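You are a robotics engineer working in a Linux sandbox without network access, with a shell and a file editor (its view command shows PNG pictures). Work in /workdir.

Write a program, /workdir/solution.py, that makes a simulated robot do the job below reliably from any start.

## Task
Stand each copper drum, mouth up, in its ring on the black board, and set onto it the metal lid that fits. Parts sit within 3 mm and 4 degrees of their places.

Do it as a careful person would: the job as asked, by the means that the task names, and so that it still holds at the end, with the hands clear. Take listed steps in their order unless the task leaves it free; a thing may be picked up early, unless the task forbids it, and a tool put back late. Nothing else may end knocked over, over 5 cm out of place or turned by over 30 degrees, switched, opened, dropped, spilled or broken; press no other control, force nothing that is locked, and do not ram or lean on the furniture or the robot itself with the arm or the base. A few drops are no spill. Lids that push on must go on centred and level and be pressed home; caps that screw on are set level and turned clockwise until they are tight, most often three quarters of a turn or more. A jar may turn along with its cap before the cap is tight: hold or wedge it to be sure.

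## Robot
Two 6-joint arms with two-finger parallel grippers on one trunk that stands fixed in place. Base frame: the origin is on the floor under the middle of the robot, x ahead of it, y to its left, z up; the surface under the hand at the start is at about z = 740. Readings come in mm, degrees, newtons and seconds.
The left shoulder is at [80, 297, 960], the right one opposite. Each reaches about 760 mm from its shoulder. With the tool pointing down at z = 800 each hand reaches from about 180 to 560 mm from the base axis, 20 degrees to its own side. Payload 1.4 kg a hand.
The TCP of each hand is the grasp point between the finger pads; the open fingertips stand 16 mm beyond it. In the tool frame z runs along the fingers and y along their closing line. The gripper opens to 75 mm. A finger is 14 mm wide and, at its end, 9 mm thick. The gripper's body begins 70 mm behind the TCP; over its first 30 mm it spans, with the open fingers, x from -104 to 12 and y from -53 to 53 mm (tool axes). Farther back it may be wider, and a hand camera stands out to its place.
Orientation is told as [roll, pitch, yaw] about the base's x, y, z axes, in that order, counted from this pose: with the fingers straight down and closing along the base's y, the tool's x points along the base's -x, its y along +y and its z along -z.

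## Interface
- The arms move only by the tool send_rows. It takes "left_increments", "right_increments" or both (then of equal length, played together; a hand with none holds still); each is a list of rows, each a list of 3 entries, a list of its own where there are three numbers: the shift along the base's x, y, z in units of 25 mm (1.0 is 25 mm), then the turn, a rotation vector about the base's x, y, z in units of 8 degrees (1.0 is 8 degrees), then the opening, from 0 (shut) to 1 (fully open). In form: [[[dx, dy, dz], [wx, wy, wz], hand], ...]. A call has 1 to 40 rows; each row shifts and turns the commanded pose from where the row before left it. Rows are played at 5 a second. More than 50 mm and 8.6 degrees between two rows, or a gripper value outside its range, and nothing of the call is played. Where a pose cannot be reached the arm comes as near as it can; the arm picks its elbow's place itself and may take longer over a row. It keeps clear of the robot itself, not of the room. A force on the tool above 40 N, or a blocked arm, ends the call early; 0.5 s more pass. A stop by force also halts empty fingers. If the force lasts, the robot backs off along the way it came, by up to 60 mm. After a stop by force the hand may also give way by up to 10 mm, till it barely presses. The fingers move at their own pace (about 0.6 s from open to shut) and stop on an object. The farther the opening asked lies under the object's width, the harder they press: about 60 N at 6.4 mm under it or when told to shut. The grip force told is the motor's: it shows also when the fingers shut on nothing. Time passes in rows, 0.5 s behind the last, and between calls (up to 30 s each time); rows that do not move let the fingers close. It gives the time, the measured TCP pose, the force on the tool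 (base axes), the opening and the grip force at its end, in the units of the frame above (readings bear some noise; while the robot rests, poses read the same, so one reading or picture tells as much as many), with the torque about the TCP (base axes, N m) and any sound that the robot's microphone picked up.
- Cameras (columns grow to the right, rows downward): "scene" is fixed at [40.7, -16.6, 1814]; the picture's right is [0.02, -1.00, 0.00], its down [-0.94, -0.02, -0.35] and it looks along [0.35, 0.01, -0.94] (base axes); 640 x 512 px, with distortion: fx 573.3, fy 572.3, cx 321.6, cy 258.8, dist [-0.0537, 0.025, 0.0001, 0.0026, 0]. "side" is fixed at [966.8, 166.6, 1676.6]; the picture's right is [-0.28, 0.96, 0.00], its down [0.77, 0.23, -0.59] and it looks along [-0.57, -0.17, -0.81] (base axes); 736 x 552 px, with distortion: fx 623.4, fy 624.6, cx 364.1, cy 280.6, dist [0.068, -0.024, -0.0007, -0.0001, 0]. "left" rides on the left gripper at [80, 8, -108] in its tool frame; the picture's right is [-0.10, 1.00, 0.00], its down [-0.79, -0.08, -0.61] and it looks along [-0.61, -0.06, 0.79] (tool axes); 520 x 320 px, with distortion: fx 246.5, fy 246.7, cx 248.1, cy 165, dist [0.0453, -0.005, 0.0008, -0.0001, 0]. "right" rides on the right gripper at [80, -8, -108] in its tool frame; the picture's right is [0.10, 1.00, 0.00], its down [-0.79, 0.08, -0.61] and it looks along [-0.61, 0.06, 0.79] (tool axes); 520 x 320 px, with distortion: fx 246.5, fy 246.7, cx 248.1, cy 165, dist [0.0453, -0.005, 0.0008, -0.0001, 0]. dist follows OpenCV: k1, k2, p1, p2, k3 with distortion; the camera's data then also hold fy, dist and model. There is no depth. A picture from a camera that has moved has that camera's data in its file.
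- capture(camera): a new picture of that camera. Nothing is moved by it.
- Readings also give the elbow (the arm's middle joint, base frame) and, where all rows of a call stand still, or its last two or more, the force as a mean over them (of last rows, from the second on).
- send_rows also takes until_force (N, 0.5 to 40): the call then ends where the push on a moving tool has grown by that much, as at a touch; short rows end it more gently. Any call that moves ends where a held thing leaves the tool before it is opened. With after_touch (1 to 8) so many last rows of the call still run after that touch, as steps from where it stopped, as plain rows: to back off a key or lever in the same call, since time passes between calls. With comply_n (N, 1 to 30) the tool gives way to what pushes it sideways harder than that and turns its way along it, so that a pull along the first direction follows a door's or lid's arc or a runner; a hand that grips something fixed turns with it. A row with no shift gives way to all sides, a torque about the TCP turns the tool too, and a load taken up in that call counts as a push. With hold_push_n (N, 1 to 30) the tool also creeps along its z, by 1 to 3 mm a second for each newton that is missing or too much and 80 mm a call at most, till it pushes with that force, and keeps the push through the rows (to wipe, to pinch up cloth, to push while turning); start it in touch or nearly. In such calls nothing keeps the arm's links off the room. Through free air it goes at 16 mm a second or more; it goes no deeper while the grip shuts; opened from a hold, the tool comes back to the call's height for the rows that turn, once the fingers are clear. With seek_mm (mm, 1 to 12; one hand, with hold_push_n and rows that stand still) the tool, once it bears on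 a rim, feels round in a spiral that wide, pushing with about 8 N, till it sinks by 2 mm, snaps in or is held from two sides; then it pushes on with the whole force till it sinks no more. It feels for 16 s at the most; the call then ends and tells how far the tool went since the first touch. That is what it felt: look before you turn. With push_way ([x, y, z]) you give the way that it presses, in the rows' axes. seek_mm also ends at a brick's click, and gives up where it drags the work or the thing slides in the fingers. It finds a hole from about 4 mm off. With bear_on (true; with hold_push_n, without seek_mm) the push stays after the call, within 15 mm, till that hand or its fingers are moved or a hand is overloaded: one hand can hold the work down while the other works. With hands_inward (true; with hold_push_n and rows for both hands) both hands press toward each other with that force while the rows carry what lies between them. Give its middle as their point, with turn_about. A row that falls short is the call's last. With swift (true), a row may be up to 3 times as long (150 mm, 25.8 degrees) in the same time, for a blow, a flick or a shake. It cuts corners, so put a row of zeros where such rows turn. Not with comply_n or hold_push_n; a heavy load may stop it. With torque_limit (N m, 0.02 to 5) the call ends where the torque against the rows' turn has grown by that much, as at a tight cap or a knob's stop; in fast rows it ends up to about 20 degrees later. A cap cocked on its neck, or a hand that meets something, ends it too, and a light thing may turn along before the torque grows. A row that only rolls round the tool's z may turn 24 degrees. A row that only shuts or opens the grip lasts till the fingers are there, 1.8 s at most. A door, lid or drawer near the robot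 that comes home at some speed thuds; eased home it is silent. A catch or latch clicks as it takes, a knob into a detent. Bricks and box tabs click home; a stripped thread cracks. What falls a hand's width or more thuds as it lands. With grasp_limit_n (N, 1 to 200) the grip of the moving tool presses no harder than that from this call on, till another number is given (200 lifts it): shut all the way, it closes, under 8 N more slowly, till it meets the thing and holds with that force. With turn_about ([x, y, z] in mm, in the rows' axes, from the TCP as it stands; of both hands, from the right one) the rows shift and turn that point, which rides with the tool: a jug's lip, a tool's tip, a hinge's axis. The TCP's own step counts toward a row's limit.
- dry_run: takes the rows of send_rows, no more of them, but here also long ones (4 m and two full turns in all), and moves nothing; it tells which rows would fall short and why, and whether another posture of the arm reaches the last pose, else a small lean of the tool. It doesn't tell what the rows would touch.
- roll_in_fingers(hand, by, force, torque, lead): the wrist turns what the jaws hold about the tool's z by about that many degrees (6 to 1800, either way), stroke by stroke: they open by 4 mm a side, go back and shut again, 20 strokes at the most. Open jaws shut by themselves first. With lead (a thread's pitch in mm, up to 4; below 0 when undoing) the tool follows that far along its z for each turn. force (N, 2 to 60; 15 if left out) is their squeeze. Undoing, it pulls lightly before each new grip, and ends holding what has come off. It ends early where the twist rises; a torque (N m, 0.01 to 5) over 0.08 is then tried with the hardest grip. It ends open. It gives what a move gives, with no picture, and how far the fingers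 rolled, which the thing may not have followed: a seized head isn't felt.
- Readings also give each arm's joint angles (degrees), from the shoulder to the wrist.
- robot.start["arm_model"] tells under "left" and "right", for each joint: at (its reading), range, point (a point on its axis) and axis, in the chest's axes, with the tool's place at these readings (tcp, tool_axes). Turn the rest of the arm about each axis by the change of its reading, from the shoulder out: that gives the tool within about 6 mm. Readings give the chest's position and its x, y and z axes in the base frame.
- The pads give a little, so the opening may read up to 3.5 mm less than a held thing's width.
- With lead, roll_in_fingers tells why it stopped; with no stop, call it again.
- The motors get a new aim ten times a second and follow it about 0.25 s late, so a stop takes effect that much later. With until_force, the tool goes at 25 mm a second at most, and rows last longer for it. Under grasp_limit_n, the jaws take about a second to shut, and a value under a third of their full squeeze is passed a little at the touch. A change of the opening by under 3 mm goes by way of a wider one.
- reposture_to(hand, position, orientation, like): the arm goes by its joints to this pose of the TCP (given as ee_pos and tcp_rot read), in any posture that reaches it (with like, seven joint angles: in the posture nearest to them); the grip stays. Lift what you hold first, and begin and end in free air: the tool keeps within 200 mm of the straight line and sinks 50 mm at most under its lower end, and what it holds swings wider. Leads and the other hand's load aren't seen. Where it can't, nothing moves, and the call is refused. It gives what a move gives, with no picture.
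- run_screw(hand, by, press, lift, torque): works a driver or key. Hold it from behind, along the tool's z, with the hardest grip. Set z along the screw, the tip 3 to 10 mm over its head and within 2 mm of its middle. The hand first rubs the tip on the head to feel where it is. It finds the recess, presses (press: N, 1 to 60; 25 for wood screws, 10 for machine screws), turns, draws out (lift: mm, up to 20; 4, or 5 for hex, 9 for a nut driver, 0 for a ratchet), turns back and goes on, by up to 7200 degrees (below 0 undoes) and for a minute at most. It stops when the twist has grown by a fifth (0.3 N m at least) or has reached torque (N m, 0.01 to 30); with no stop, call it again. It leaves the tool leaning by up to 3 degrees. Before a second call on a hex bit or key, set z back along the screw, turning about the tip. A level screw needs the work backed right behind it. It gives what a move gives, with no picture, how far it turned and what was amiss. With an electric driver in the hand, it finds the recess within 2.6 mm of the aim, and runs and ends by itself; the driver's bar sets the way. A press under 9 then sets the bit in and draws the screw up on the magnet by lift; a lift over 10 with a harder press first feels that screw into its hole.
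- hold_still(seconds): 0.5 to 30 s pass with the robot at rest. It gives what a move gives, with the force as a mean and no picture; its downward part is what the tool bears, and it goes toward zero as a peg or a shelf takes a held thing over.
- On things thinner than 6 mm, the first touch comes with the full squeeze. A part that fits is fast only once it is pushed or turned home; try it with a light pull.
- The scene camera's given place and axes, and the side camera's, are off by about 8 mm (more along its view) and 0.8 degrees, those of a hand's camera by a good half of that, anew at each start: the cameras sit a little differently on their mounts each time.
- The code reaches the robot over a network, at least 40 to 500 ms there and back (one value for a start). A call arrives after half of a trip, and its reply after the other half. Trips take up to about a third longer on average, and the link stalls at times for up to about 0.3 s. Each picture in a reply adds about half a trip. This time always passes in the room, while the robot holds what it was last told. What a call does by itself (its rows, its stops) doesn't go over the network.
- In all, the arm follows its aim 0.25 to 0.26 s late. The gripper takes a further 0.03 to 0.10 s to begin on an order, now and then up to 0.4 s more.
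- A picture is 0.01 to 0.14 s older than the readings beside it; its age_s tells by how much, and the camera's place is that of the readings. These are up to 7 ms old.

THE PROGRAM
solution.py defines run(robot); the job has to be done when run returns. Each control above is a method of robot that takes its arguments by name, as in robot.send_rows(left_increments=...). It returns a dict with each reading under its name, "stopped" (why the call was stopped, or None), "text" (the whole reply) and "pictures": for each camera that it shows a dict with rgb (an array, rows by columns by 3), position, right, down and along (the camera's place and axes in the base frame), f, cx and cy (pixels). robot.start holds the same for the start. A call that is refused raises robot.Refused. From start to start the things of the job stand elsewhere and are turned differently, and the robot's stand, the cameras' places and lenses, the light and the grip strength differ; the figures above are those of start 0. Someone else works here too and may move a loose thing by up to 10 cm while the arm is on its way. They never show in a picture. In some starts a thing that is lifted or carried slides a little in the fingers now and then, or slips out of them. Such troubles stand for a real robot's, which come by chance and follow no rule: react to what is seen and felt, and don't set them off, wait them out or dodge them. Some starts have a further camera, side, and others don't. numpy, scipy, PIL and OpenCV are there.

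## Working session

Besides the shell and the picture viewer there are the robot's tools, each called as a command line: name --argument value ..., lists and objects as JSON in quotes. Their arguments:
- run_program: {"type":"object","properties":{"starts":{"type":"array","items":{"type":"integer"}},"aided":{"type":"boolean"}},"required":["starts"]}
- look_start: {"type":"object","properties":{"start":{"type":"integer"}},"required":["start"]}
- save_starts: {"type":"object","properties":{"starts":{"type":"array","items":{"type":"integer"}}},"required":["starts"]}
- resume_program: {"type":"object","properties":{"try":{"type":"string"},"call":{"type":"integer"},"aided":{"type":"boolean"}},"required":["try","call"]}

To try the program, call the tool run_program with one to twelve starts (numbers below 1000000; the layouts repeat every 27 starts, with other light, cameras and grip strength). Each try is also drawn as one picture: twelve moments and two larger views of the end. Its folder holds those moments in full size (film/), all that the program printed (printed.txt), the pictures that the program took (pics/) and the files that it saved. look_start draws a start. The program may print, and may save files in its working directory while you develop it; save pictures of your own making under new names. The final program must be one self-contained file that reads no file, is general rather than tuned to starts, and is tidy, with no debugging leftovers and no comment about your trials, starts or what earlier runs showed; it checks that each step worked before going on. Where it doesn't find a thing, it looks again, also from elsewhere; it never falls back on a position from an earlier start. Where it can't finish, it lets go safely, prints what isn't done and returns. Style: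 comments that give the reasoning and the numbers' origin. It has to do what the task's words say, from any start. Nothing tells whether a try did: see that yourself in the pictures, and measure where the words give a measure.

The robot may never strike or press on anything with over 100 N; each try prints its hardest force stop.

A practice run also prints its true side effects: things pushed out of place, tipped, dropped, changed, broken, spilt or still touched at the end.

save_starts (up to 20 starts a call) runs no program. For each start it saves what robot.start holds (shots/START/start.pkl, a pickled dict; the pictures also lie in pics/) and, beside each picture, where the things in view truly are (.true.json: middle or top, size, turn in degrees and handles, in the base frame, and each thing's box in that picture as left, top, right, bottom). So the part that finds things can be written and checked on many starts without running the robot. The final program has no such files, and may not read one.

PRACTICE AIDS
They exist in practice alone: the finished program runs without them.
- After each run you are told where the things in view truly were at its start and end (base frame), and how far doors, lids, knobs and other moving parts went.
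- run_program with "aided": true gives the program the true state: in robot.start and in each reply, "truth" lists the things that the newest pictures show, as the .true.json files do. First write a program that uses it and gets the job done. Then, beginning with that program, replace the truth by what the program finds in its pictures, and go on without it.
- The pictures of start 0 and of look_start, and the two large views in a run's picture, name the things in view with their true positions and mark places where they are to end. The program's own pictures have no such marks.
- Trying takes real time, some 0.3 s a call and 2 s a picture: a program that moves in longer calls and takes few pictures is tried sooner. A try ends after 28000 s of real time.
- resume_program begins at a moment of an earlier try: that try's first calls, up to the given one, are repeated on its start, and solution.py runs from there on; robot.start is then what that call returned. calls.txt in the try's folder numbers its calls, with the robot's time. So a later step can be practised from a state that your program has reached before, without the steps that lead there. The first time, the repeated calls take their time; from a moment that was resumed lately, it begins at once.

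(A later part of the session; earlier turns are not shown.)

```bash
cd /workdir && cat src/a_geometry.py src/b_vision.py
```

```text
"""Stand three copper drums in their rings on the black board, then set a lid on each.

The readings of these soft arms are degrees off, so nothing is placed by the readings alone:
  1. The fixed cameras find the board and the parts roughly, by their round edges.
  2. Each hand looks at the board from a few sides. That tells its joints' zero errors, and the
     fingers in its picture tell where its camera really sits.
  3. A drum is wider than the jaws open and is taken by its wall; a lid is taken by its knob. The hand
     camera steers the grasp, then measures the held part and its seat in one picture until they agree.
  4. Each placed part is inspected. Whatever was moved, lost or badly seated is found and taken again.

Units: mm and degrees. A pose is a 4 x 4 matrix in the base frame; a part's origin is the middle of its
underside, with z along its axis.
"""
from dataclasses import dataclass, replace

import cv2
import numpy as np
from scipy.ndimage import gaussian_filter1d
from scipy.optimize import least_squares
from scipy.spatial.transform import Rotation

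TABLE_Z = 740.0                                  # from the robot's description
TOOL_DOWN = np.diag([-1.0, 1.0, -1.0])           # the tool's axes at roll = pitch = yaw = 0
UP = np.array([0.0, 0.0, 1.0])

# The parts' dimensions, measured in close pictures. Tuples run small, medium, large.
SIZES = ("small", "medium", "large")
DRUM_RADIUS = (46.5, 53.5, 61.5)                 # over the rolled rim
DRUM_HEIGHT = (52.0, 60.0, 68.0)
WALL_INSET = 2.0                                 # from that radius to the middle of the wall
LID_RADIUS = (48.5, 55.5, 63.5)
DOME_RADIUS = (37.85, 43.7, 50.4)
PLUG_HEIGHT = 7.0                                # the plug under a lid's flange, which enters the drum
KNOB_RADIUS, KNOB_MIDDLE, LID_HEIGHT = 16.0, 41.0, 49.0
DRUM_WEIGHT, LID_WEIGHT = (2.0, 2.6, 3.3), (1.0, 1.3, 1.6)      # N, from how far the arm sags
BOARD_HALF_WIDTH, BOARD_ENDS, BOARD_HEIGHT = 76.1, (-214.6, 185.7), 5.9
RING_Y = (124.6, 0.0, -138.6)                    # along the board, from its medium ring
RING_MARGIN = 9.1                                # a ring's outer radius beyond its drum's
RING_FLOOR, RING_TOP = 8.0, 23.0                 # over the table


# ---------------------------------------------------------------- poses

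def turn(vector):
    """Rotation matrices for rotation vectors in degrees."""
    vector = np.asarray(vector, float)
    matrix = Rotation.from_rotvec(vector.reshape(-1, 3), degrees=True).as_matrix()
    return matrix.reshape(vector.shape[:-1] + (3, 3))


def pose(position=(0, 0, 0), axes=np.eye(3)):
    position, axes = np.asarray(position, float), np.asarray(axes, float)
    out = np.zeros(np.broadcast_shapes(position.shape[:-1], axes.shape[:-2]) + (4, 4))
    out[..., :3, :3], out[..., :3, 3], out[..., 3, 3] = axes, position, 1.0
    return out


def inverse(frame):
    return np.linalg.inv(frame)


def carry_points(frame, points):
    return points @ np.swapaxes(frame[..., :3, :3], -1, -2) + frame[..., None, :3, 3]


def shifted(frame, by):
    return pose(frame[..., :3, 3] + by, frame[..., :3, :3])


def nudged(frame, step):
    """The pose shifted by step[:3] and turned about its own origin by step[3:], in base axes."""
    return pose(frame[..., :3, 3] + step[..., :3], turn(step[..., 3:]) @ frame[..., :3, :3])


def difference(to, origin):
    """The step for which nudged(origin, step) is `to`."""
    rotation = to[..., :3, :3] @ np.swapaxes(origin[..., :3, :3], -1, -2)
    vector = Rotation.from_matrix(rotation.reshape(-1, 3, 3)).as_rotvec(degrees=True)
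    return np.concatenate([to[..., :3, 3] - origin[..., :3, 3], vector.reshape(rotation.shape[:-1])], -1)


def angle_between(a, b):
    return np.degrees(np.arctan2(np.linalg.norm(np.cross(a, b)), a @ b))


def swing(a, b):
    """The least rotation that takes direction a to direction b."""
    axis = np.cross(a, b)
    return turn(axis / (np.linalg.norm(axis) + 1e-12) * angle_between(a, b))


def apart(a, b):
    """The distance between two poses as seen from above."""
    return np.linalg.norm(a[..., :2, 3] - b[..., :2, 3], axis=-1)


def grid(*ranges):
    return np.stack(np.meshgrid(*ranges, indexing="ij"), -1).reshape(-1, len(ranges)).astype(float)


def span(reach, step):
    return np.arange(-(reach // step), reach // step + 1) * step


# ---------------------------------------------------------------- what the things look like

BRIGHT, STEEL, COPPER = range(3)                 # colour channels, see View
CONTRAST = np.array([30.0, 12.0, 20.0])          # grey levels across a clear edge in each of them
RIDGE = 0                                        # in place of an edge's sign: a thin bright line


@dataclass
class Edges:
    """Sample points on the edges of a thing, in its own frame.

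    An edge shows when the line of sight, `rise` above it, has moved outward by `least` to `most`
    from the circle of `radius` that it lies on. That covers the ways a round thing hides itself.
    """
    point: np.ndarray
    outward: np.ndarray
    along: np.ndarray
    channel: np.ndarray
    sign: np.ndarray                             # +1: the channel is higher inside; -1: outside
    radius: np.ndarray
    rise: np.ndarray
    least: np.ndarray
    most: np.ndarray

    def __getitem__(self, chosen):
        return Edges(*(field[chosen] for field in vars(self).values()))

    def __add__(self, other):
        return Edges(*map(np.concatenate, zip(vars(self).values(), vars(other).values())))

    def placed(self, frame):
        axes = frame[:3, :3].T
        return Edges(carry_points(frame, self.point), self.outward @ axes, self.along @ axes,
                     *list(vars(self).values())[3:])

    def facing(self, eye):
        sight = eye[..., None, :] - self.point
        reached = self.radius[:, None] * self.outward + sight * (self.rise / sight[..., 2])[..., None]
        moved = np.hypot(reached[..., 0], reached[..., 1]) - self.radius
        return (moved > self.least) & (moved < self.most)


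def edges_at(point, outward, along, channel, sign, radius=1e4, rise=10.0, least=-np.inf, most=np.inf):
    rest = (np.full(len(point), value) for value in (channel, sign, radius, rise, least, most))
    return Edges(point, np.broadcast_to(outward, point.shape), np.broadcast_to(along, point.shape), *rest)


def circle(radius, z, channel, sign, y=0.0, count=72, **gate):
    angle = np.arange(count) * 2 * np.pi / count
    outward = np.stack([np.cos(angle), np.sin(angle), 0 * angle], 1)
    return edges_at(radius * outward + [0, y, z], outward, np.cross(UP, outward), channel, sign, radius, **gate)


def line(start, end, outward, pitch, **gate):
    """A straight edge that is dark on its inner side."""
    start, end = np.array(start, float), np.array(end, float)
    length = np.linalg.norm(end - start)
    count = max(1, round(length / pitch))
    point = start + np.outer((np.arange(count) + 0.5) / count, end - start)
    return edges_at(point, np.array(outward, float), (end - start) / length, BRIGHT, -1, **gate)


def drum_edges(size):
    radius, height = DRUM_RADIUS[size], DRUM_HEIGHT[size]
    rim = circle(radius - 1.7, height - 1.7, BRIGHT, RIDGE)
    far_lip = circle(radius - 0.5, height - 1.8, STEEL, 1, most=0.0)
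    foot = circle(radius - 2.9, 9.0, COPPER, 1, rise=height - 9.0, least=13.0)
    floor = circle(radius - 5.3, 5.5, BRIGHT, 1, rise=height - 5.5, most=-1.5)
    return rim + far_lip + foot + floor


def lid_edges(size):
    radius = LID_RADIUS[size]
    flange = circle(radius - 0.3, 7.0, STEEL, 1, count=108, rise=KNOB_MIDDLE - 7.0,
                    least=KNOB_RADIUS + 6.0 - radius)
    dome = circle(DOME_RADIUS[size], 8.3, BRIGHT, -1, least=-1.0)
    return flange + dome


def board_edges():
    rings = [circle(radius + RING_MARGIN, RING_TOP, BRIGHT, 1, y) for radius, y in zip(DRUM_RADIUS, RING_Y)]
    half, (low, high) = BOARD_HALF_WIDTH, BOARD_ENDS
    corners = [(half, low), (half, high), (-half, high), (-half, low)]
    out = rings[0] + rings[1] + rings[2]
    for index, outward in enumerate([(1, 0, 0), (0, 1, 0), (-1, 0, 0), (0, -1, 0)]):
        a, b = corners[index], corners[(index + 1) % 4]
        # The board's flank is as dark as its top: the outline is its foot on the near side, its top on the far.
        out += line((*a, 0.4), (*b, 0.4), outward, 6.0, least=0.0)
        out += line((*a, BOARD_HEIGHT), (*b, BOARD_HEIGHT), outward, 6.0, most=0.0)
    return out


def finger_edges(opening):
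    """The fingers' outline as a hand camera sees it, in the tool's frame."""
    out = []
    for side in (-1, 1):
        def at(x, thickness, z):
            return x, side * (opening / 2 + thickness), z
        out += [line(at(7.2, 0.6, 13.8), at(7.2, 1.6, 13.8), (0, 0, 1), 0.25),
                line(at(7.2, 3.1, 7), at(7.2, 6.3, -11), (0, side, 0), 1.8),
                line(at(7.2, 9.7, -20), at(7.2, 20.1, -45), (0, side, 0), 2.0),
                line(at(-16.2, 0, 4), at(-31.6, 0, -20), (0, -side, 0), 2.5)]
    return sum(out[1:], out[0])


def finger_corners(opening, side):
    """Corners of a finger, a wedge that grows from its tip to the gripper's body, in the tool's frame."""
    corners = [(7, 0, 15), (7, 4, 15), (-6, 0, 14), (-6, 4, 14), (-16, 0, 4), (7, 0, -70), (7, 23, -50), (7, 25, -72),
               (-60, 0, -66), (-60, 20, -66)]
    return (np.array(corners) + [0, opening / 2, 0]) * [1, side, 1]


@dataclass
class Tube:
    """An upright hollow cylinder in `frame`: what hides things from a camera or stands in a hand's way."""
    frame: np.ndarray
    inner: float
    outer: float
    foot: float
    top: float

    def hides(self, points, eye, margin=2.5):
        back = inverse(self.frame)
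        start, sight = carry_points(back, points), carry_points(back, eye[None])[0]
        sight = sight - start
        enter, leave = (np.clip((z - start[..., 2]) / sight[..., 2], 0, 1) for z in (self.foot, self.top))
        start, sight = start[..., :2], sight[..., :2]
        nearest = np.clip(-(start * sight).sum(-1) / ((sight ** 2).sum(-1) + 1e-9), enter, leave)
        distance = [np.linalg.norm(start + t[..., None] * sight, axis=-1) for t in (nearest, enter, leave)]
        return ((leave - enter > 1e-3) & (distance[0] < self.outer + margin)
                & (np.maximum(distance[1], distance[2]) > self.inner - margin))

    def clearance(self, points):
        local = carry_points(inverse(self.frame), points)
        radius = np.hypot(local[..., 0], local[..., 1])
        beside = np.maximum(np.maximum(radius - self.outer, self.inner - radius), 0)
        return np.hypot(beside, np.maximum(local[..., 2] - self.top, 0))


class Part:
    """A drum or a lid, with the pose at which it was last seen (None while it is not found)."""

    def __init__(self, kind, size):
        self.kind, self.size, self.name = kind, size, f"{SIZES[size]} {kind}"
        self.is_drum = kind == "drum"
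        self.edges = drum_edges(size) if self.is_drum else lid_edges(size)
        self.radius = (DRUM_RADIUS if self.is_drum else LID_RADIUS)[size]
        self.height = DRUM_HEIGHT[size] if self.is_drum else LID_HEIGHT
        self.weight = (DRUM_WEIGHT if self.is_drum else LID_WEIGHT)[size]
        self.pose = None
        self.seated = False
        self.attempts = 0
        self.tried = []                          # (arm, tool pose) of the grasps that were tried on it
        self.mirages = []                        # poses at which a close look did not find it

    def tubes(self, frame=None):
        frame = self.pose if frame is None else frame
        if frame is None:
            return []
        if self.is_drum:
            return [Tube(frame, self.radius - 3.5, self.radius, 5.0, self.height), Tube(frame, 0, self.radius - 4, 0, 5.0)]
        return [Tube(frame, 0, self.radius, PLUG_HEIGHT - 1.0, 8.0), Tube(frame, 0, DOME_RADIUS[self.size], 0, 18.0),
                Tube(frame, 0, KNOB_RADIUS, 18.0, LID_HEIGHT)]


def ring_tubes(board):
    return [Tube(board @ pose((0, y, 0)), radius + 2.0, radius + RING_MARGIN, 0, RING_TOP - 1.0)
            for radius, y in zip(DRUM_RADIUS, RING_Y)]


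# ---------------------------------------------------------------- finding things in a picture

def stated_placement(picture):
    u, _, v = np.linalg.svd(np.array([picture["right"], picture["down"], picture["along"]]).T)
    return pose(picture["position"], u @ v)


@dataclass
class Match:
    pose: np.ndarray
    share: float                                 # of the edge samples that should show, those that do
    weakest: float                               # that share for the sort of edge that shows least
    count: int                                   # how many should show

    @property
    def score(self):
        """Near 1 for the thing itself. Another round thing matches one sort of edge, but not all."""
        return (0.65 * self.share + 0.35 * self.weakest) * self.count / (self.count + 10.0)


class View:
    """A picture, the pose of its camera, and the search for known edges in it."""

    def __init__(self, picture, placement, tint=None):
        self.placement, self.eye = placement, placement[:3, 3]
        self.focal = np.array([picture["f"], picture.get("fy", picture["f"])])
        self.centre = np.array([picture["cx"], picture["cy"]])
        self.lens = np.array(picture.get("dist", np.zeros(5)), float)
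        self.rgb = np.asarray(picture["rgb"], np.float32)
        self.free = np.zeros(self.rgb.shape[:2], np.uint8)      # where no border or finger is in the way
        self.free[4:-4, 4:-4] = 1
        self.tint = self.table_tint() if tint is None else tint
        # With the table's colour divided out, it is zero in both colour channels, in light and in shade.
        red, green, blue = np.moveaxis(self.rgb / self.tint, 2, 0)
        self.channels = np.stack([self.rgb.mean(2), blue - green, 1.5 * (red - green)]).astype(np.float32)
        self.smooth = np.stack([cv2.GaussianBlur(channel, (0, 0), 1.0) for channel in self.channels])

    def table_tint(self):
        """The commonest colour on the bench in front of the robot, with green as 1."""
        spots = grid(np.arange(300, 680, 6), np.arange(-600, 400, 6), [TABLE_Z])
        column, row, inside = self.pixels(spots)
        colour = cv2.blur(self.rgb, (3, 3))[row[inside], column[inside]]
        colour = colour[(colour[:, 1] > 70) & (colour.max(1) < 245)]
        if len(colour) < 50:
            return np.array([1.1, 1.0, 0.8])                    # the bench's tan under white light
        ratio = colour / colour[:, 1:2]
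        tint = np.median(ratio, 0)
        for width in (0.08, 0.05, 0.03, 0.03):
            tint = np.average(ratio, 0, np.exp(-0.5 * (((ratio - tint) / width) ** 2).sum(1)) + 1e-9)
        return tint

    def blank(self, outline):
        """Leave out the convex patch round these points, with 4 pixels to spare."""
        hull = cv2.convexHull(np.rint(self.project(outline)).astype(np.int32))
        cv2.fillConvexPoly(self.free, hull, 0)
        cv2.polylines(self.free, [hull], True, 0, 8)

    def project(self, points):
        local = (points - self.eye) @ self.placement[:3, :3]
        depth = np.maximum(local[..., 2], 1.0)
        x, y = np.clip(local[..., 0] / depth, -2, 2), np.clip(local[..., 1] / depth, -2, 2)
        k1, k2, p1, p2, k3 = self.lens
        r2 = x * x + y * y
        near = np.minimum(r2, 2.0)                              # the lens formula holds inside the picture only
        gain = 1 + near * (k1 + near * (k2 + near * k3))
        bent = [x * gain + 2 * p1 * x * y + p2 * (r2 + 2 * x * x), y * gain + p1 * (r2 + 2 * y * y) + 2 * p2 * x * y]
        return np.stack(bent, -1) * self.focal + self.centre

    def pixels(self, points):
        spot = np.rint(self.project(points)).astype(int)
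        height, width = self.free.shape
        column, row = np.clip(spot[..., 0], 0, width - 1), np.clip(spot[..., 1], 0, height - 1)
        return column, row, self.free[row, column] > 0

    def showing(self, edges, frame, tubes):
        points = carry_points(frame, edges.point)
        eye = carry_points(inverse(frame), self.eye[None])[..., 0, :]
        shown = edges.facing(eye) & self.pixels(points)[2]
        for tube in tubes:
            shown &= ~tube.hides(points, self.eye)
        return shown

    def contrast(self, edges, frames, width):
        """For many poses at once: how clearly the colours differ `width` to either side of the edges."""
        inner, outer = (self.pixels(carry_points(frames, edges.point + side * width * edges.outward))
                        for side in (-1, 1))
        step = self.smooth[edges.channel, inner[1], inner[0]] - self.smooth[edges.channel, outer[1], outer[0]]
        return np.clip(edges.sign * step / CONTRAST[edges.channel], -0.5, 1.0) * inner[2]

    def candidates(self, edges, frames, width, tubes, keep, spacing):
        """The most promising of these poses, some way apart. Sparse first passes save time."""
        edges = edges[edges.sign != RIDGE]
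        always = edges[edges.facing(carry_points(inverse(frames[len(frames) // 2]), self.eye[None])[0])]
        for samples, survivors in ((12, 2500), (40, 250)):
            if len(frames) > survivors:
                sparse = always[np.linspace(0, len(always.point) - 1, samples).astype(int)]
                frames = frames[np.argsort(-self.contrast(sparse, frames, width).sum(-1))[:survivors]]
        shown = self.showing(edges, frames, tubes)
        merit = (self.contrast(edges, frames, width) * shown).sum(-1) / (shown.sum(-1) + 0.15 * len(edges.point))
        chosen = []
        for frame in frames[np.argsort(-merit)]:
            if all(np.linalg.norm(frame[:3, 3] - other[:3, 3]) > spacing for other in chosen):
                chosen.append(frame)
                if len(chosen) == keep:
                    break
        return chosen

    def trace(self, edges, frame, reach):
        """Search up to `reach` pixels across each edge: the place found, the way searched, and whether it is clear."""
        spot, ahead, out = (self.project(carry_points(frame, edges.point + 0.5 * way))
                            for way in (0, edges.along, edges.outward))
        normal = (ahead - spot)[:, ::-1] * [1, -1]
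        normal *= (np.sign((normal * (out - spot)).sum(1)) / (np.linalg.norm(normal, axis=1) + 1e-9))[:, None]
        pitch, pad = 0.25, 12                                   # pixels a sample; samples for the filter's ends
        offsets = span(reach + pad * pitch, pitch)
        path = (spot[:, None] + offsets[:, None] * normal[:, None]).astype(np.float32)
        profiles = np.stack([cv2.remap(channel, path[..., 0], path[..., 1], cv2.INTER_CUBIC,
                                       borderMode=cv2.BORDER_REPLICATE) for channel in self.channels])
        rows = np.arange(len(spot))
        profile = profiles[edges.channel, rows]
        slope = -edges.sign[:, None] * gaussian_filter1d(profile, 0.8 / pitch, order=1) / pitch
        crest = -gaussian_filter1d(profile, 1.0 / pitch, order=2) / pitch ** 2
        response = np.where(edges.sign[:, None] == RIDGE, crest, slope)[:, pad - 1:1 - pad]
        offsets = offsets[pad:-pad]
        before, here, after = response[:, :-2], response[:, 1:-1], response[:, 2:]
        peaks = np.where((here > before) & (here >= after), here, 0)
        best = (peaks * np.exp(-0.5 * (offsets / reach) ** 2)).argmax(1)
        a, b, c = before[rows, best], here[rows, best], after[rows, best]
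        offset = offsets[best] + pitch * np.clip(0.5 * (a - c) / (a - 2 * b + c - 1e-9), -1, 1)
        # A clear edge blurred over a few pixels has a slope of at least a sixth of its contrast a pixel.
        return spot + offset[:, None] * normal, normal, peaks[rows, best] > CONTRAST[edges.channel] / 6.0

    def fit(self, edges, start, expected, slack, tubes=(), reaches=(6, 4, 3, 2, 2)):
        """Move the edges from `start` onto those in the picture. `slack` is how far (mm along x, y, z; degrees
        about them) the thing is likely to be from `expected`; it decides what the picture leaves open."""
        frame = start
        for reach in reaches:
            shown = edges[self.showing(edges, frame, tubes)]
            if len(shown.point) < 10:
                return Match(frame, 0.0, 0.0, 0)
            found, normal, clear = self.trace(shown, frame, reach)
            for _ in range(3):
                trials = nudged(frame, np.vstack([np.zeros(6), 0.01 * np.eye(6)]))
                miss = ((self.project(carry_points(trials, shown.point)) - found) * normal).sum(-1)
                slope = (miss[1:] - miss[0]) / 0.01
                # Cauchy weights drop false edges. Neighbouring samples err alike, so each counts as 1.4 pixels.
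                weight = clear / (1 + (miss[0] / (0.25 * reach)) ** 2) / 1.4 ** 2
                pull = 1 / np.square(slack)
                step = np.linalg.solve((slope * weight) @ slope.T + np.diag(pull),
                                       (slope * weight) @ miss[0] + pull * difference(frame, expected))
                frame = nudged(frame, -step)
        # Near the camera, the 0.8 mm by which rounded edges shift with the view are more than a pixel.
        tolerance = np.maximum(0.9, 0.8 * self.focal[0] / np.linalg.norm(carry_points(frame, shown.point) - self.eye, axis=1))
        hit, sort = clear & (np.abs(miss[0]) < tolerance), 3 * shown.channel + shown.sign
        shares = [hit[sort == one].mean() for one in np.unique(sort) if (sort == one).sum() >= 10]
        return Match(frame, hit.mean(), min(shares, default=0.0), len(hit))

    def find(self, edges, frames, slack, tubes=(), width=3.0, keep=3, spacing=10.0):
        """Fits from the most promising of these poses, the best first."""
        starts = self.candidates(edges, frames, width, tubes, keep, spacing)
        return sorted((self.fit(edges, start, start, slack, tubes) for start in starts), key=lambda m: -m.score)
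```

```bash
cd /workdir && cat src/c_arm.py
```

```text
# ---------------------------------------------------------------- the arms

FULL_OPENING = 75.0
SHOULDER, UPPER_ARM, ELBOW, WRIST_PITCH, WRIST_SWAY, WRIST_ROLL = range(6)
LEAST_ELBOW = 36.0                               # the arm is straight at 14; under about 32 it no longer follows its rows
FRICTION_LAG = np.array([0.2, 0.8, 0.55, 0.4, 0.38, 0.3])       # how far each joint trails a slow move, measured
COMPLIANCE = np.array([0.7, 0.7, 0.7, 1.9, 1.9, 1.9])           # degrees that each joint gives for 1 N m, measured
ZERO_ERROR = np.array([1.5, 1.5, 1.5, 3.0, 3.0, 4.0])           # likely size of each joint's zero error


class Trouble(Exception):
    """A step did not work; the job takes stock and tries again."""


class Chain:
    """An arm's six joints, from the robot's own description of it."""

    def __init__(self, start, side):
        model = start["arm_model"][side]
        self.used = [index for index, axis in enumerate(model["axis"]) if np.any(axis)]
        chest = pose(start["chest position"], np.array(start["chest axes"]).T)
        self.rest = np.array(model["at"])[self.used]
        self.low, self.high = np.array(model["range"])[self.used].T
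        self.low[ELBOW] = LEAST_ELBOW
        self.points = carry_points(chest, np.array(model["point"])[self.used])
        axes = np.array(model["axis"])[self.used] @ chest[:3, :3].T
        self.axes = axes / np.linalg.norm(axes, axis=1, keepdims=True)
        self.tool = chest @ pose(model["tcp"], Rotation.from_matrix(np.array(model["tool_axes"]).T).as_matrix())
        self.foot = self.points[SHOULDER, :2]

    def links(self, joints):
        frames = [np.eye(4)]
        for index, (axis, point) in enumerate(zip(self.axes, self.points)):
            rotation = turn((joints[..., index] - self.rest[index])[..., None] * axis)
            frames.append(frames[-1] @ pose(point - rotation @ point, rotation))
        return frames[1:]

    def forward(self, joints):
        return self.links(joints)[-1] @ self.tool

    def slopes(self, links, position):
        """For each joint, how a point on the hand moves (mm) and turns (degrees) for a degree of it."""
        columns = []
        for link, axis, point in zip(links, self.axes, self.points):
            axis, point = link[..., :3, :3] @ axis, link[..., :3, :3] @ point + link[..., :3, 3]
            columns.append(np.concatenate([np.radians(np.cross(axis, position - point)), axis], -1))
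        return np.stack(columns, -2)

    def bearing(self, position):
        offset = position[..., :2] - self.foot
        return np.degrees(np.arctan2(offset[..., 1], offset[..., 0]))

    def step(self, joints, goal, damping):
        """One damped Newton step of the joints toward tool poses, and how far (mm) they now fall short."""
        scale = np.array([1, 1, 1, 4.0, 4.0, 4.0])              # a degree counts as 4 mm, the wrist's length
        links = self.links(joints)
        tool = links[-1] @ self.tool
        miss, slope = difference(goal, tool) * scale, self.slopes(links, tool[..., :3, 3]) * scale
        step = np.linalg.solve(slope @ np.swapaxes(slope, -1, -2) + damping * np.eye(6), slope @ miss[..., None])
        return step[..., 0], np.linalg.norm(miss, axis=-1)

    def refine(self, joints, tool):
        """The joint angles that best agree with both a reading of them and one of the tool's pose."""
        return joints + self.step(joints, tool, 6.0)[0]         # (0.15 mm / 0.06 degrees) squared, their noise

    def solve(self, goal, seed=None):
        """Joint angles for tool poses, and how far (mm) they fall short."""
        if seed is None:
            seed = np.broadcast_to([0.0, 35.0, 80.0, 55.0, 90.0, 0.0], goal.shape[:-2] + (6,)).copy()
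            away = self.bearing(goal[..., :3, 3]) - self.bearing(self.points[WRIST_PITCH])
            seed[..., SHOULDER] = self.rest[SHOULDER] + away * self.axes[SHOULDER, 2]
        joints = np.broadcast_to(seed, goal.shape[:-2] + (6,)).copy()
        for _ in range(16):
            step, short = self.step(joints, goal, 0.01)
            if short.max() < 0.01:
                break
            joints += step / np.maximum(1, np.abs(step).max(-1, keepdims=True) / 35.0)
            joints[..., ELBOW] = np.maximum(joints[..., ELBOW], 17.0)    # never fold the elbow downward
        joints[..., WRIST_ROLL] = (joints[..., WRIST_ROLL] + 180) % 360 - 180
        return joints, short


class Arm:
    """One arm with its hand and camera. Poses are true ones, as far as the calibration knows them."""

    def __init__(self, robot, side):
        self.robot, self.side = robot, side
        self.chain = Chain(robot.start, side)
        self.zero = np.zeros(6)                  # true joint angles less the read ones
        self.tint = None
        self.read(robot.hold_still(seconds=0.5))
        picture = robot.capture(camera=side)["pictures"][side]
        self.mount = self.stated_mount = inverse(self.chain.forward(self.joints)) @ stated_placement(picture)
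        self.aim = self.joints                   # the joint angles of the commanded pose
        self.leads = np.array([-FRICTION_LAG, FRICTION_LAG])    # of the aim, to move each joint back or forth
        self.load = None                         # the weight in the hand (N), and where it acts in the tool's frame
        self.opening = self.width
        self.anchor()

    @property
    def tool(self):
        return self.chain.forward(self.joints + self.zero)

    def read(self, reply):
        axes = Rotation.from_euler("xyz", reply[f"{self.side}_tcp_rot"], degrees=True).as_matrix() @ TOOL_DOWN
        joints = np.array(reply[f"{self.side}_joint angles"])[self.chain.used]
        self.joints = self.chain.refine(joints, pose(reply[f"{self.side}_ee_pos"], axes))
        self.width = reply[f"{self.side}_gripper_width"]

    def anchor(self):
        """Rows count from the commanded pose, which no reading tells; a move to an absolute pose makes it known."""
        aim = self.chain.forward(self.aim)
        angles = Rotation.from_matrix(aim[:3, :3] @ TOOL_DOWN).as_euler("xyz", degrees=True)
        self.read(self.robot.reposture_to(hand=self.side, position=list(aim[:3, 3]), orientation=list(angles),
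                                          like=list(np.insert(self.aim, 2, 0.0))))

    def snap(self):
        """A picture, and the joint angles at its moment: the arm still creeps a little after a move."""
        picture = self.robot.capture(camera=self.side)["pictures"][self.side]
        self.joints = self.chain.refine(self.joints, stated_placement(picture) @ inverse(self.stated_mount))
        return picture, self.joints

    def look(self):
        return self.view_of(*self.snap())

    def view_of(self, picture, joints):
        tool = self.chain.forward(joints + self.zero)
        view = View(picture, tool @ self.mount, self.tint)
        for side in (-1, 1):
            view.blank(carry_points(tool, finger_corners(self.width, side)))
        view.blank(carry_points(tool, grid([-40, 10], [-60, 60], [-64, -80])))      # the gripper's body
        return view

    def find_mount(self, pictures):
        """Shift the camera on its mount until the fingers lie where its pictures show them."""
        # The fingers are dark in every picture, and what lies behind them is bright in some.
        brightest = np.max([picture["rgb"] for picture in pictures], 0)
        view = View({**pictures[0], "rgb": brightest}, self.stated_mount, np.ones(3))
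        shifts = pose(grid(*[span(15, 1.5)] * 3))               # three times the mounts' stated error
        slack = [8, 8, 8, 0.01, 0.01, 0.01]                     # a turn on the mount is taken up by the wrist's zeros
        match = view.find(finger_edges(self.width), shifts, slack, width=1.5, keep=8, spacing=3.0)[0]
        note(self.side, "mount", match.pose[:3, 3], match.share)
        if match.share > 0.6:
            self.mount = inverse(match.pose) @ self.stated_mount

    def strain(self, goal):
        """How awkward tool poses are for the arm: 0 is easy, infinite is out of reach."""
        joints, short = self.chain.solve(goal)
        read = joints - self.zero
        room = np.minimum(read - self.chain.low, self.chain.high - read)
        cost = (np.maximum(0, 15.0 - room) ** 2).sum(-1) / 20.0
        return np.where((short < 0.5) & (room.min(-1) > 3.0), cost, np.inf)

    def within_reach(self, goal):
        """The pose, or else the nearest one with the fingers pointing farther out or the hand drawn in."""
        if np.isfinite(self.strain(goal)):
            return goal
        outward = turn(self.chain.bearing(goal[:3, 3]) * UP)[:, 0]
        pull, lean = grid(np.arange(0, 160, 15), np.arange(0, 46, 3)).T
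        options = nudged(goal, np.hstack([np.outer(pull, -outward), np.outer(lean, np.cross(outward, UP))]))
        cost = self.strain(options) + pull + 2 * lean
        if not np.isfinite(cost.min()):
            raise Trouble(f"the {self.side} arm cannot reach {goal[:3, 3].round()}")
        return options[cost.argmin()]

    def route(self, goal, straight):
        """Joint readings along the way: a straight line, or a sweep of the joints that keeps its height."""
        start = self.joints + self.zero
        end, short = self.chain.solve(goal, start if straight else None)
        if short > 3.0 or np.any(end - self.zero < self.chain.low) or np.any(end - self.zero > self.chain.high):
            raise Trouble(f"the {self.side} arm cannot reach {goal[:3, 3].round()}")
        share = np.linspace(0, 1, 25)[:, None]
        joints = start + share * (end - start)
        frames = self.chain.forward(joints)
        chord = frames[0, :3, 3] + share * (frames[-1, :3, 3] - frames[0, :3, 3])
        held = slice(0, 3) if straight else slice(2, 3)
        frames[:, held, 3] = chord[:, held]
        return np.clip(self.chain.solve(frames, joints)[0] - self.zero, self.chain.low, self.chain.high)

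    def sag(self, joints):
        """How far the load in the hand pulls each joint down from its aim."""
        weight, centre = self.load or (0.0, np.zeros(3))
        links = self.chain.links(joints)
        position = carry_points(links[-1] @ self.chain.tool, centre[None])[..., 0, :]
        return -COMPLIANCE * weight * np.degrees(self.chain.slopes(links, position)[..., 2]) / 1000.0

    def move(self, goal, stride=30.0, straight=True, free=True):
        """Go to a tool pose at up to `stride` mm a row. Each joint's aim leads by its friction and its load;
        a straight move that is `free`, touching nothing, also shows how great those leads must be."""
        way = self.route(goal, straight)
        frames = self.chain.forward(way)
        steps = difference(frames[1:], frames[:-1])
        effort = np.maximum(np.linalg.norm(steps[:, :3], axis=1) / stride, np.linalg.norm(steps[:, 3:], axis=1) / 6.0)
        done = np.concatenate([[0], np.cumsum(effort + 1e-6)])
        count = max(3, int(np.ceil(1.4 * done[-1])))
        share = np.arange(1, count + 1) / count
        share = 0.3 * share + 0.35 * (1 - np.cos(np.pi * share))            # ease in and out
        way = np.stack([np.interp(share * done[-1], done, joint) for joint in way.T], 1)
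        aims, aim, rest, heading = [], self.aim, self.joints, np.zeros(6)
        for joints, sag in zip(way, self.sag(way)):
            moving = np.abs(joints - rest) > 0.06               # less than that is the readings' noise
            heading = np.where(moving, np.sign(joints - rest), heading)
            rest = np.where(moving, joints, rest)
            low, high = rest - sag + self.leads
            aim = np.where(heading > 0, high, np.where(heading < 0, low, np.clip(aim, low, high)))
            aims.append(aim)
        self.play(np.array(aims + [aim]))
        if free and straight:
            lead = self.aim - self.joints + sag
            self.leads += 0.6 * (heading == [[-1], [1]]) * np.clip(lead - self.leads, -0.6, 0.6)
            self.leads = np.clip(self.leads, [[-2.5], [-0.5]] * FRICTION_LAG, [[0.5], [2.5]] * FRICTION_LAG)
            self.leads[1] = np.maximum(self.leads[1], self.leads[0] + 0.5 * FRICTION_LAG)

    def relax(self):
        """Aim at where the arm is, so that it neither carries nor pushes anything."""
        self.load = None
        self.play(np.linspace(self.aim, self.joints + self.leads.mean(0), 3)[1:])

    def play(self, aims):
        frames = self.chain.forward(np.vstack([self.aim, aims]))
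        rows = []
        for step in difference(frames[1:], frames[:-1]):
            parts = int(max(np.linalg.norm(step[:3]) / 49.0, np.linalg.norm(step[3:]) / 8.4)) + 1   # a row's limits
            rows += [[list(step[:3] / parts / 25.0), list(step[3:] / parts / 8.0),
                      min(1.0, self.opening / FULL_OPENING)]] * parts
        for first in range(0, len(rows), 40):
            reply = self.robot.send_rows(**{f"{self.side}_increments": rows[first:first + 40]})
            self.read(reply)
            if reply["stopped"]:
                self.aim = self.joints           # a stop makes the measured pose the commanded one
                if "left the tool" in reply["stopped"]:
                    if self.load is None:
                        return self.play(aims)   # late word of a loss that is already known
                    self.load = None
                raise Trouble(f"the {self.side} arm {reply['stopped']}")
        self.aim = aims[-1]

    def settle(self, goal, stride=10.0, within=1.5, free=True):
        """Move, then make up for what friction and load left over."""
        for _ in range(4 if free else 2):
            self.move(goal, stride, free=free)
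            if np.linalg.norm(self.tool[:3, 3] - goal[:3, 3]) < within:
                break

    def grip(self, opening):
        self.opening = opening
        self.play(np.array([self.aim] * 2))

    def rise_to(self, height, stride=20.0):
        tool = self.tool
        if tool[2, 3] < height - 5.0:
            self.move(self.within_reach(shifted(tool, (height - tool[2, 3]) * UP)), stride)

    def travel(self, goal, height, stride=42.0):
        """Go up to the height, across at no less, and down to the goal."""
        self.rise_to(height)
        above = self.within_reach(shifted(goal, max(0.0, height - goal[2, 3]) * UP))
        self.move(above, stride, straight=False)
        if not np.allclose(above, goal):
            self.move(self.within_reach(goal), 20.0)

    def looking_from(self, bearing, distance, height, yaw=None, lean=0.0):
        """The tool pose at this bearing and distance from the shoulder; with no yaw, turned along the arm."""
        position = np.append(self.chain.foot, height) + distance * turn(bearing * UP)[:, 0]
        axes = turn((bearing if yaw is None else yaw) * UP) @ turn([0, -lean, 0]) @ TOOL_DOWN
        return self.within_reach(pose(position, axes))
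```

```bash
cd /workdir && cat src/d_scene.py
```

```text
# ---------------------------------------------------------------- what is where

FOUND = 0.62                                     # the least score of a true match; false ones stay under it
CLEAR_HEIGHT = TABLE_Z + 165.0                   # a TCP here has its fingertips 30 mm over the tallest lidded drum
BENCH = (200.0, 800.0, -800.0, 620.0)            # the stretch in x and y in which things are looked for
# Slack (mm along x, y, z; degrees about them) of a thing ...
ON_TABLE = np.array([10, 10, 8, 1.5, 1.5, 1])    # that stands level, seen from afar
ASKEW = np.array([12, 12, 15, 8, 8, 1])          # that lies anyhow on other things
CLOSE_UP = np.array([6, 6, 4, 1.2, 1.2, 1])      # that stands level before a calibrated hand camera
IN_HAND = np.array([4, 4, 4, 4, 4, 1])           # that may have slid or tipped in the fingers


def bench_spots(step):
    return grid(np.arange(*BENCH[:2], step), np.arange(*BENCH[2:], step), [TABLE_Z])


def park(arm):
    """Draw the arm back to its own side, out of the other arm's and the fixed cameras' way."""
    goal = arm.looking_from(72.0 * np.sign(arm.chain.foot[1]), 250.0, 1000.0)
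    if np.linalg.norm(goal[:3, 3] - arm.tool[:3, 3]) > 40.0:
        arm.rise_to(CLEAR_HEIGHT)
        arm.opening = FULL_OPENING
        arm.move(goal, 42.0, straight=False)
        arm.anchor()


class Scene:
    """The board and the parts as they were last seen, and the means of seeing them."""

    def __init__(self, robot, arms):
        self.robot, self.arms = robot, arms
        self.drums = [Part("drum", size) for size in range(3)]
        self.lids = [Part("lid", size) for size in range(3)]
        self.parts = self.drums + self.lids[::-1]               # the larger lids go first, so none can fall into a drum
        self.board, self.board_edges = None, board_edges()
        self.corrections = {name: np.eye(4) for name in ("scene", "side") if name in robot.start["pictures"]}

    def seat(self, part):
        """Where a part belongs, in the board's frame. A lid shares out the play between its drum and the ring."""
        ring = pose((0, RING_Y[part.size], RING_FLOOR))
        if part.is_drum:
            return ring
        drum = self.drums[part.size]
        off_centre = (inverse(self.board @ ring) @ drum.pose)[:2, 3]
        return ring @ pose((*(0.6 * off_centre), drum.height - PLUG_HEIGHT))

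    def tubes(self, *without):
        return ring_tubes(self.board) + [tube for part in self.parts if part not in without for tube in part.tubes()]

    def obstacles(self, part):
        """The other things as solids, but for a ring or drum that the part itself lies in."""
        return [tube if apart(tube.frame, part.pose) < tube.inner else Tube(tube.frame, 0, tube.outer, tube.foot, tube.top)
                for tube in self.tubes(part)]

    def room(self, spots, *without):
        """How far spots on the table are from the board and from the parts."""
        local = carry_points(inverse(self.board), spots)[:, :2] - [0, np.mean(BOARD_ENDS)]
        room = np.linalg.norm(np.maximum(np.abs(local) - [BOARD_HALF_WIDTH, np.ptp(BOARD_ENDS) / 2], 0), axis=1)
        for part in self.parts:
            if part not in without and part.pose is not None:
                room = np.minimum(room, apart(pose(spots), part.pose) - part.radius)
        return room

    # ---- the cameras

    def fixed_view(self, name):
        picture = self.robot.capture(camera=name)["pictures"][name]
        return View(picture, self.corrections[name] @ stated_placement(picture))

    def hand_views(self):
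        """Views of the whole bench from the hands, for what the fixed cameras do not show."""
        for arm in self.arms:
            for bearing in (45.0, 5.0, -35.0):
                arm.travel(arm.looking_from(bearing * np.sign(arm.chain.foot[1]), 340.0, 990.0, lean=8.0), CLEAR_HEIGHT)
                yield arm.look()
            park(arm)

    def match_board(self, view, frames):
        """The board in the picture of an uncalibrated hand camera, from the best of these poses."""
        return max((view.fit(self.board_edges, start, start, [25, 25, 25, 4, 4, 4], ring_tubes(start), (12, 9, 6, 4, 3, 2, 2))
                    for start in view.candidates(self.board_edges, frames, 4.0, (), 6, 8.0)), key=lambda match: match.score)

    def sight_board(self, arm):
        """Joint angles and the board's pose in the camera's frame, from unlike postures."""
        sightings, inward = [], -np.sign(arm.chain.foot[1])
        for short in (30.0, 80.0):                              # short of the board, it shows clear of the fingers
            target = self.board[:3, 3] - [short, 0, 0]
            bearing, distance = arm.chain.bearing(target), np.linalg.norm(target[:2] - arm.chain.foot)
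            stations = [(bearing - 12 * inward, min(distance, 330), 1010, 25 * inward, 0),
                        (bearing, min(distance, 400), 965, 0, -6),
                        (bearing + 4 * inward, min(distance - 40, 440), 930, bearing - 10 * inward, 12),
                        (bearing - 4 * inward, min(distance + 30, 430), CLEAR_HEIGHT, -15 * inward, 0)]
            shots = []
            for way, far, height, yaw, lean in stations:
                arm.move(arm.looking_from(way, max(far, 235.0), height, yaw, lean), 42.0, straight=False)
                shots.append(arm.snap())
            park(arm)
            arm.find_mount([picture for picture, _ in shots])
            arm.tint = arm.view_of(*shots[0]).tint
            for picture, joints in shots:
                view = arm.view_of(picture, joints)
                # Uncalibrated, the camera may point 9 degrees amiss: try the board turned about the camera.
                turns = pose(view.eye, turn(grid(span(9, 1), span(9, 1), span(9, 1.5)))) @ pose(-view.eye)
                match = self.match_board(view, turns @ self.board)
                note("  board", round(match.score, 2), match.count, difference(match.pose, self.board))
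                if match.score > FOUND:
                    sightings.append((joints, inverse(view.placement) @ match.pose))
            if len(sightings) >= 2:
                return sightings
        raise Trouble(f"the {arm.side} hand's camera does not find the board")

    def get_bearings(self):
        """Find the board, calibrate both arms on it, and bring the fixed cameras into the same frame."""
        spots = grid(np.arange(230, 620, 6), np.arange(-480, 400, 6), span(12, 4))     # it lies along the bench's edge
        frames = pose(np.c_[spots[:, :2], np.full(len(spots), TABLE_Z)], turn(spots[:, 2:] * UP))
        seen = {name: self.fixed_view(name).find(self.board_edges, frames, [20, 20, 10, 0.8, 0.8, 5], width=4.0)[0]
                for name in self.corrections}
        seen = {name: match for name, match in seen.items() if match.score > 0.4}
        best = max(seen.values() or [self.match_board(view, frames) for view in self.hand_views()], key=lambda m: m.score)
        if best.score <= 0.4:
            raise Trouble("the board is not to be seen")
        rough = np.array([*best.pose[:2, 3], difference(best.pose, np.eye(4))[5]])
        self.board = pose((*rough[:2], TABLE_Z), turn(rough[2] * UP))
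        sightings = [(index, *sighting) for index, arm in enumerate(self.arms) for sighting in self.sight_board(arm)]

        def misfit(unknown):
            board, zeros = pose((*unknown[:2], TABLE_Z), turn(unknown[2] * UP)), unknown[3:].reshape(2, 6)
            # Weights: the fixed camera's stated error, and about 2 mm and 0.4 degrees of play in an arm.
            terms = [(unknown[:3] - rough) / [14, 14, 1], (zeros / ZERO_ERROR).ravel()]
            for index, joints, from_camera in sightings:
                arm = self.arms[index]
                seen_at = arm.chain.forward(joints + zeros[index]) @ arm.mount @ from_camera
                terms.append(difference(seen_at, board) / [2, 2, 2, 0.4, 0.4, 0.4])
            return np.concatenate(terms)

        solved = least_squares(misfit, np.r_[rough, np.zeros(12)], loss="soft_l1", f_scale=2.0).x
        self.board = pose((*solved[:2], TABLE_Z), turn(solved[2] * UP))
        for arm, zero in zip(self.arms, solved[3:].reshape(2, 6)):
            arm.zero = zero
        self.corrections = {name: self.board @ inverse(match.pose) for name, match in seen.items()}
        note("calibrated", solved, misfit(solved)[15:].reshape(-1, 6).std(0), *[m.score for m in seen.values()])

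    # ---- from afar

    def outlooks(self):
        """Views to search, the cheapest first, each with whether to try things lying askew in it."""
        views = []
        for name in self.corrections:
            views.append(self.fixed_view(name))
            yield views[-1], False
        for view in views:
            yield view, True
        for view in self.hand_views():
            yield view, False
            yield view, True

    def credit(self, part, match):
        """A match's score, less a tenth for each time that a close look found nothing there."""
        return match.score - 0.1 * sum(apart(match.pose, mirage) < 15.0 for mirage in part.mirages)

    def confirms(self, view, part):
        if part.pose is None:
            return False
        match = view.fit(part.edges, part.pose, part.pose, ON_TABLE, self.tubes(part))
        note("  confirm", part.name, round(match.score, 2), difference(match.pose, part.pose))
        return self.credit(part, match) > FOUND and apart(match.pose, part.pose) < (5.0 if part.seated else 15.0)

    def search(self, view, part, doubted, askew):
        """Matches of a part that stands on the table, or else of one that has landed on other things."""
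        spots, tubes = bench_spots(4.0), self.tubes(*doubted)
        free = self.room(spots, *doubted) > part.radius - 12.0              # a rim or flange may overhang the board
        if not askew:
            matches = view.find(part.edges, pose(spots[free]), ON_TABLE, tubes, keep=4)
            return [replace(match, pose=pose((*match.pose[:2, 3], TABLE_Z))) for match in matches]
        spots = spots[self.room(spots, *doubted) < part.radius]
        spots = np.vstack([spots + height * UP for height in (12.0, 55.0)])     # on the board, or on a drum
        step = 7.0 if part.is_drum else 10.0                                # a deep drum's look changes faster with tilt
        tilts = grid(span(4 * step, step), span(4 * step, step), [0])
        slants, matches = np.linalg.norm(tilts, axis=1), []
        for level in range(5):
            for tilt in tilts[np.rint(slants / step) == level]:
                matches += view.find(part.edges, pose(spots, turn(tilt)), ASKEW, tubes, keep=2)
            if max(self.credit(part, match) for match in matches) > 0.8:
                break
        return matches

    def survey(self):
        """With the arms parked, confirm each part where it was last seen, or else find it."""
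        doubted = list(self.parts)

        def sure():
            return [part for part in self.parts if part not in doubted and part.pose is not None]

        def covered(part):
            """A seated drum does not show under a lid, but neither can it have left."""
            return part.is_drum and part.seated and any(
                not other.is_drum and apart(other.pose, part.pose) < part.radius for other in sure())

        for view, askew in self.outlooks():
            for part in self.lids + self.drums:
                if part in doubted and (covered(part) or self.confirms(view, part)):
                    doubted.remove(part)
            offers = [(self.credit(part, match), part, match.pose)
                      for part in doubted for match in self.search(view, part, doubted, askew)]
            taken = []                           # two matches at one place are one thing, and the better one has it
            for credit, part, place in sorted(offers, key=lambda offer: -offer[0]):
                if part in doubted and credit > FOUND and not covered(part) and all(apart(place, one) > 40.0 for one in taken):
                    part.pose, part.seated = place, False
                    taken.append(place)
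                    doubted.remove(part)
                    note("  found", part.name, round(credit, 2), place[:3, 3], angle_between(place[:3, 2], UP))
            doubted = [part for part in doubted if not covered(part)]
            if not doubted:
                break
        for part in doubted:
            part.pose, part.seated = None, False
        for arm in self.arms:
            park(arm)

    # ---- close up

    def see(self, view, part, around, slack):
        """A part within about 15 mm and 12 degrees of a pose. Of two like matches the nearer is the true one."""
        def merit(match):
            step = difference(match.pose, around)
            return match.score - 0.002 * np.linalg.norm(step[:3]) - 0.008 * np.linalg.norm(step[3:5])

        tubes = self.tubes(part)
        matches = [view.fit(part.edges, around, around, slack, tubes)]
        for tilt, enough in ((0, 0.8), (12, 0.65)):
            if max(map(merit, matches)) < enough:
                steps = grid(span(15, 3), span(15, 3), span(10, 5), span(tilt, 6), span(tilt, 6), [0])
                matches += view.find(part.edges, nudged(around, steps), slack, tubes, keep=4, spacing=4.0)
        return max(matches, key=merit)

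    def see_board(self, view, around, part, part_pose):
        """The board's pose as this view has it, from its own edges and those of the parts seated on it."""
        others = [other for other in self.parts if other is not part and other.pose is not None]
        for reaches in ((8, 6, 4), (3, 2, 2)):
            shift = around @ inverse(self.board)
            solids = {other: other.tubes(shift @ other.pose) for other in others}
            common = ring_tubes(around) + part.tubes(part_pose)
            edges = self.board_edges[view.showing(self.board_edges, around, common + sum(solids.values(), []))]
            for other in others:
                if other.seated:
                    tubes = common + sum((solids[one] for one in others if one is not other), [])
                    own = (other.edges.channel != COPPER) & view.showing(other.edges, shift @ other.pose, tubes)
                    edges += other.edges[own].placed(inverse(self.board) @ other.pose)
            if len(edges.point) < 25:
                raise Trouble("too little of the board is in view")
            if reaches[0] > 3:
                around = view.candidates(edges, shifted(around, grid(span(10, 2), span(10, 2), span(6, 3))), 3.0, (), 1, 0)[0]
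            match = view.fit(edges, around, pose(around[:3, 3], self.board[:3, :3]), CLOSE_UP, reaches=reaches)
            around = match.pose
        note("  board", round(match.share, 2), match.count, difference(match.pose, self.board))
        if match.share < 0.5:
            raise Trouble("the board is not clear in the hand's picture")
        return match.pose

    def inspect(self, arm, part, board):
        """Measure a part against its seat: it must be within 2.5 mm and 2.5 degrees, a margin under the task's."""
        view, seat = arm.look(), self.seat(part)
        match = self.see(view, part, board @ inverse(self.board) @ part.pose, IN_HAND)
        if match.share < 0.55:
            part.mirages.append(part.pose)
            part.pose = None
            raise Trouble(f"the {part.name} is not to be seen at its seat")
        board = self.see_board(view, board, part, match.pose)
        part.pose = self.board @ inverse(board) @ match.pose
        offset = inverse(self.board @ seat) @ part.pose
        tilt = angle_between(offset[:3, 2], UP)
        note("  INSPECT", part.name, round(match.score, 2), offset[:3, 3], round(tilt, 1), "at", (self.board @ seat)[:3, 3])
        part.seated = max(np.hypot(*offset[:2, 3]), offset[2, 3], tilt) < 2.5
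        if part.seated:
            part.pose = self.board @ seat @ pose((*offset[:2, 3], 0))
```

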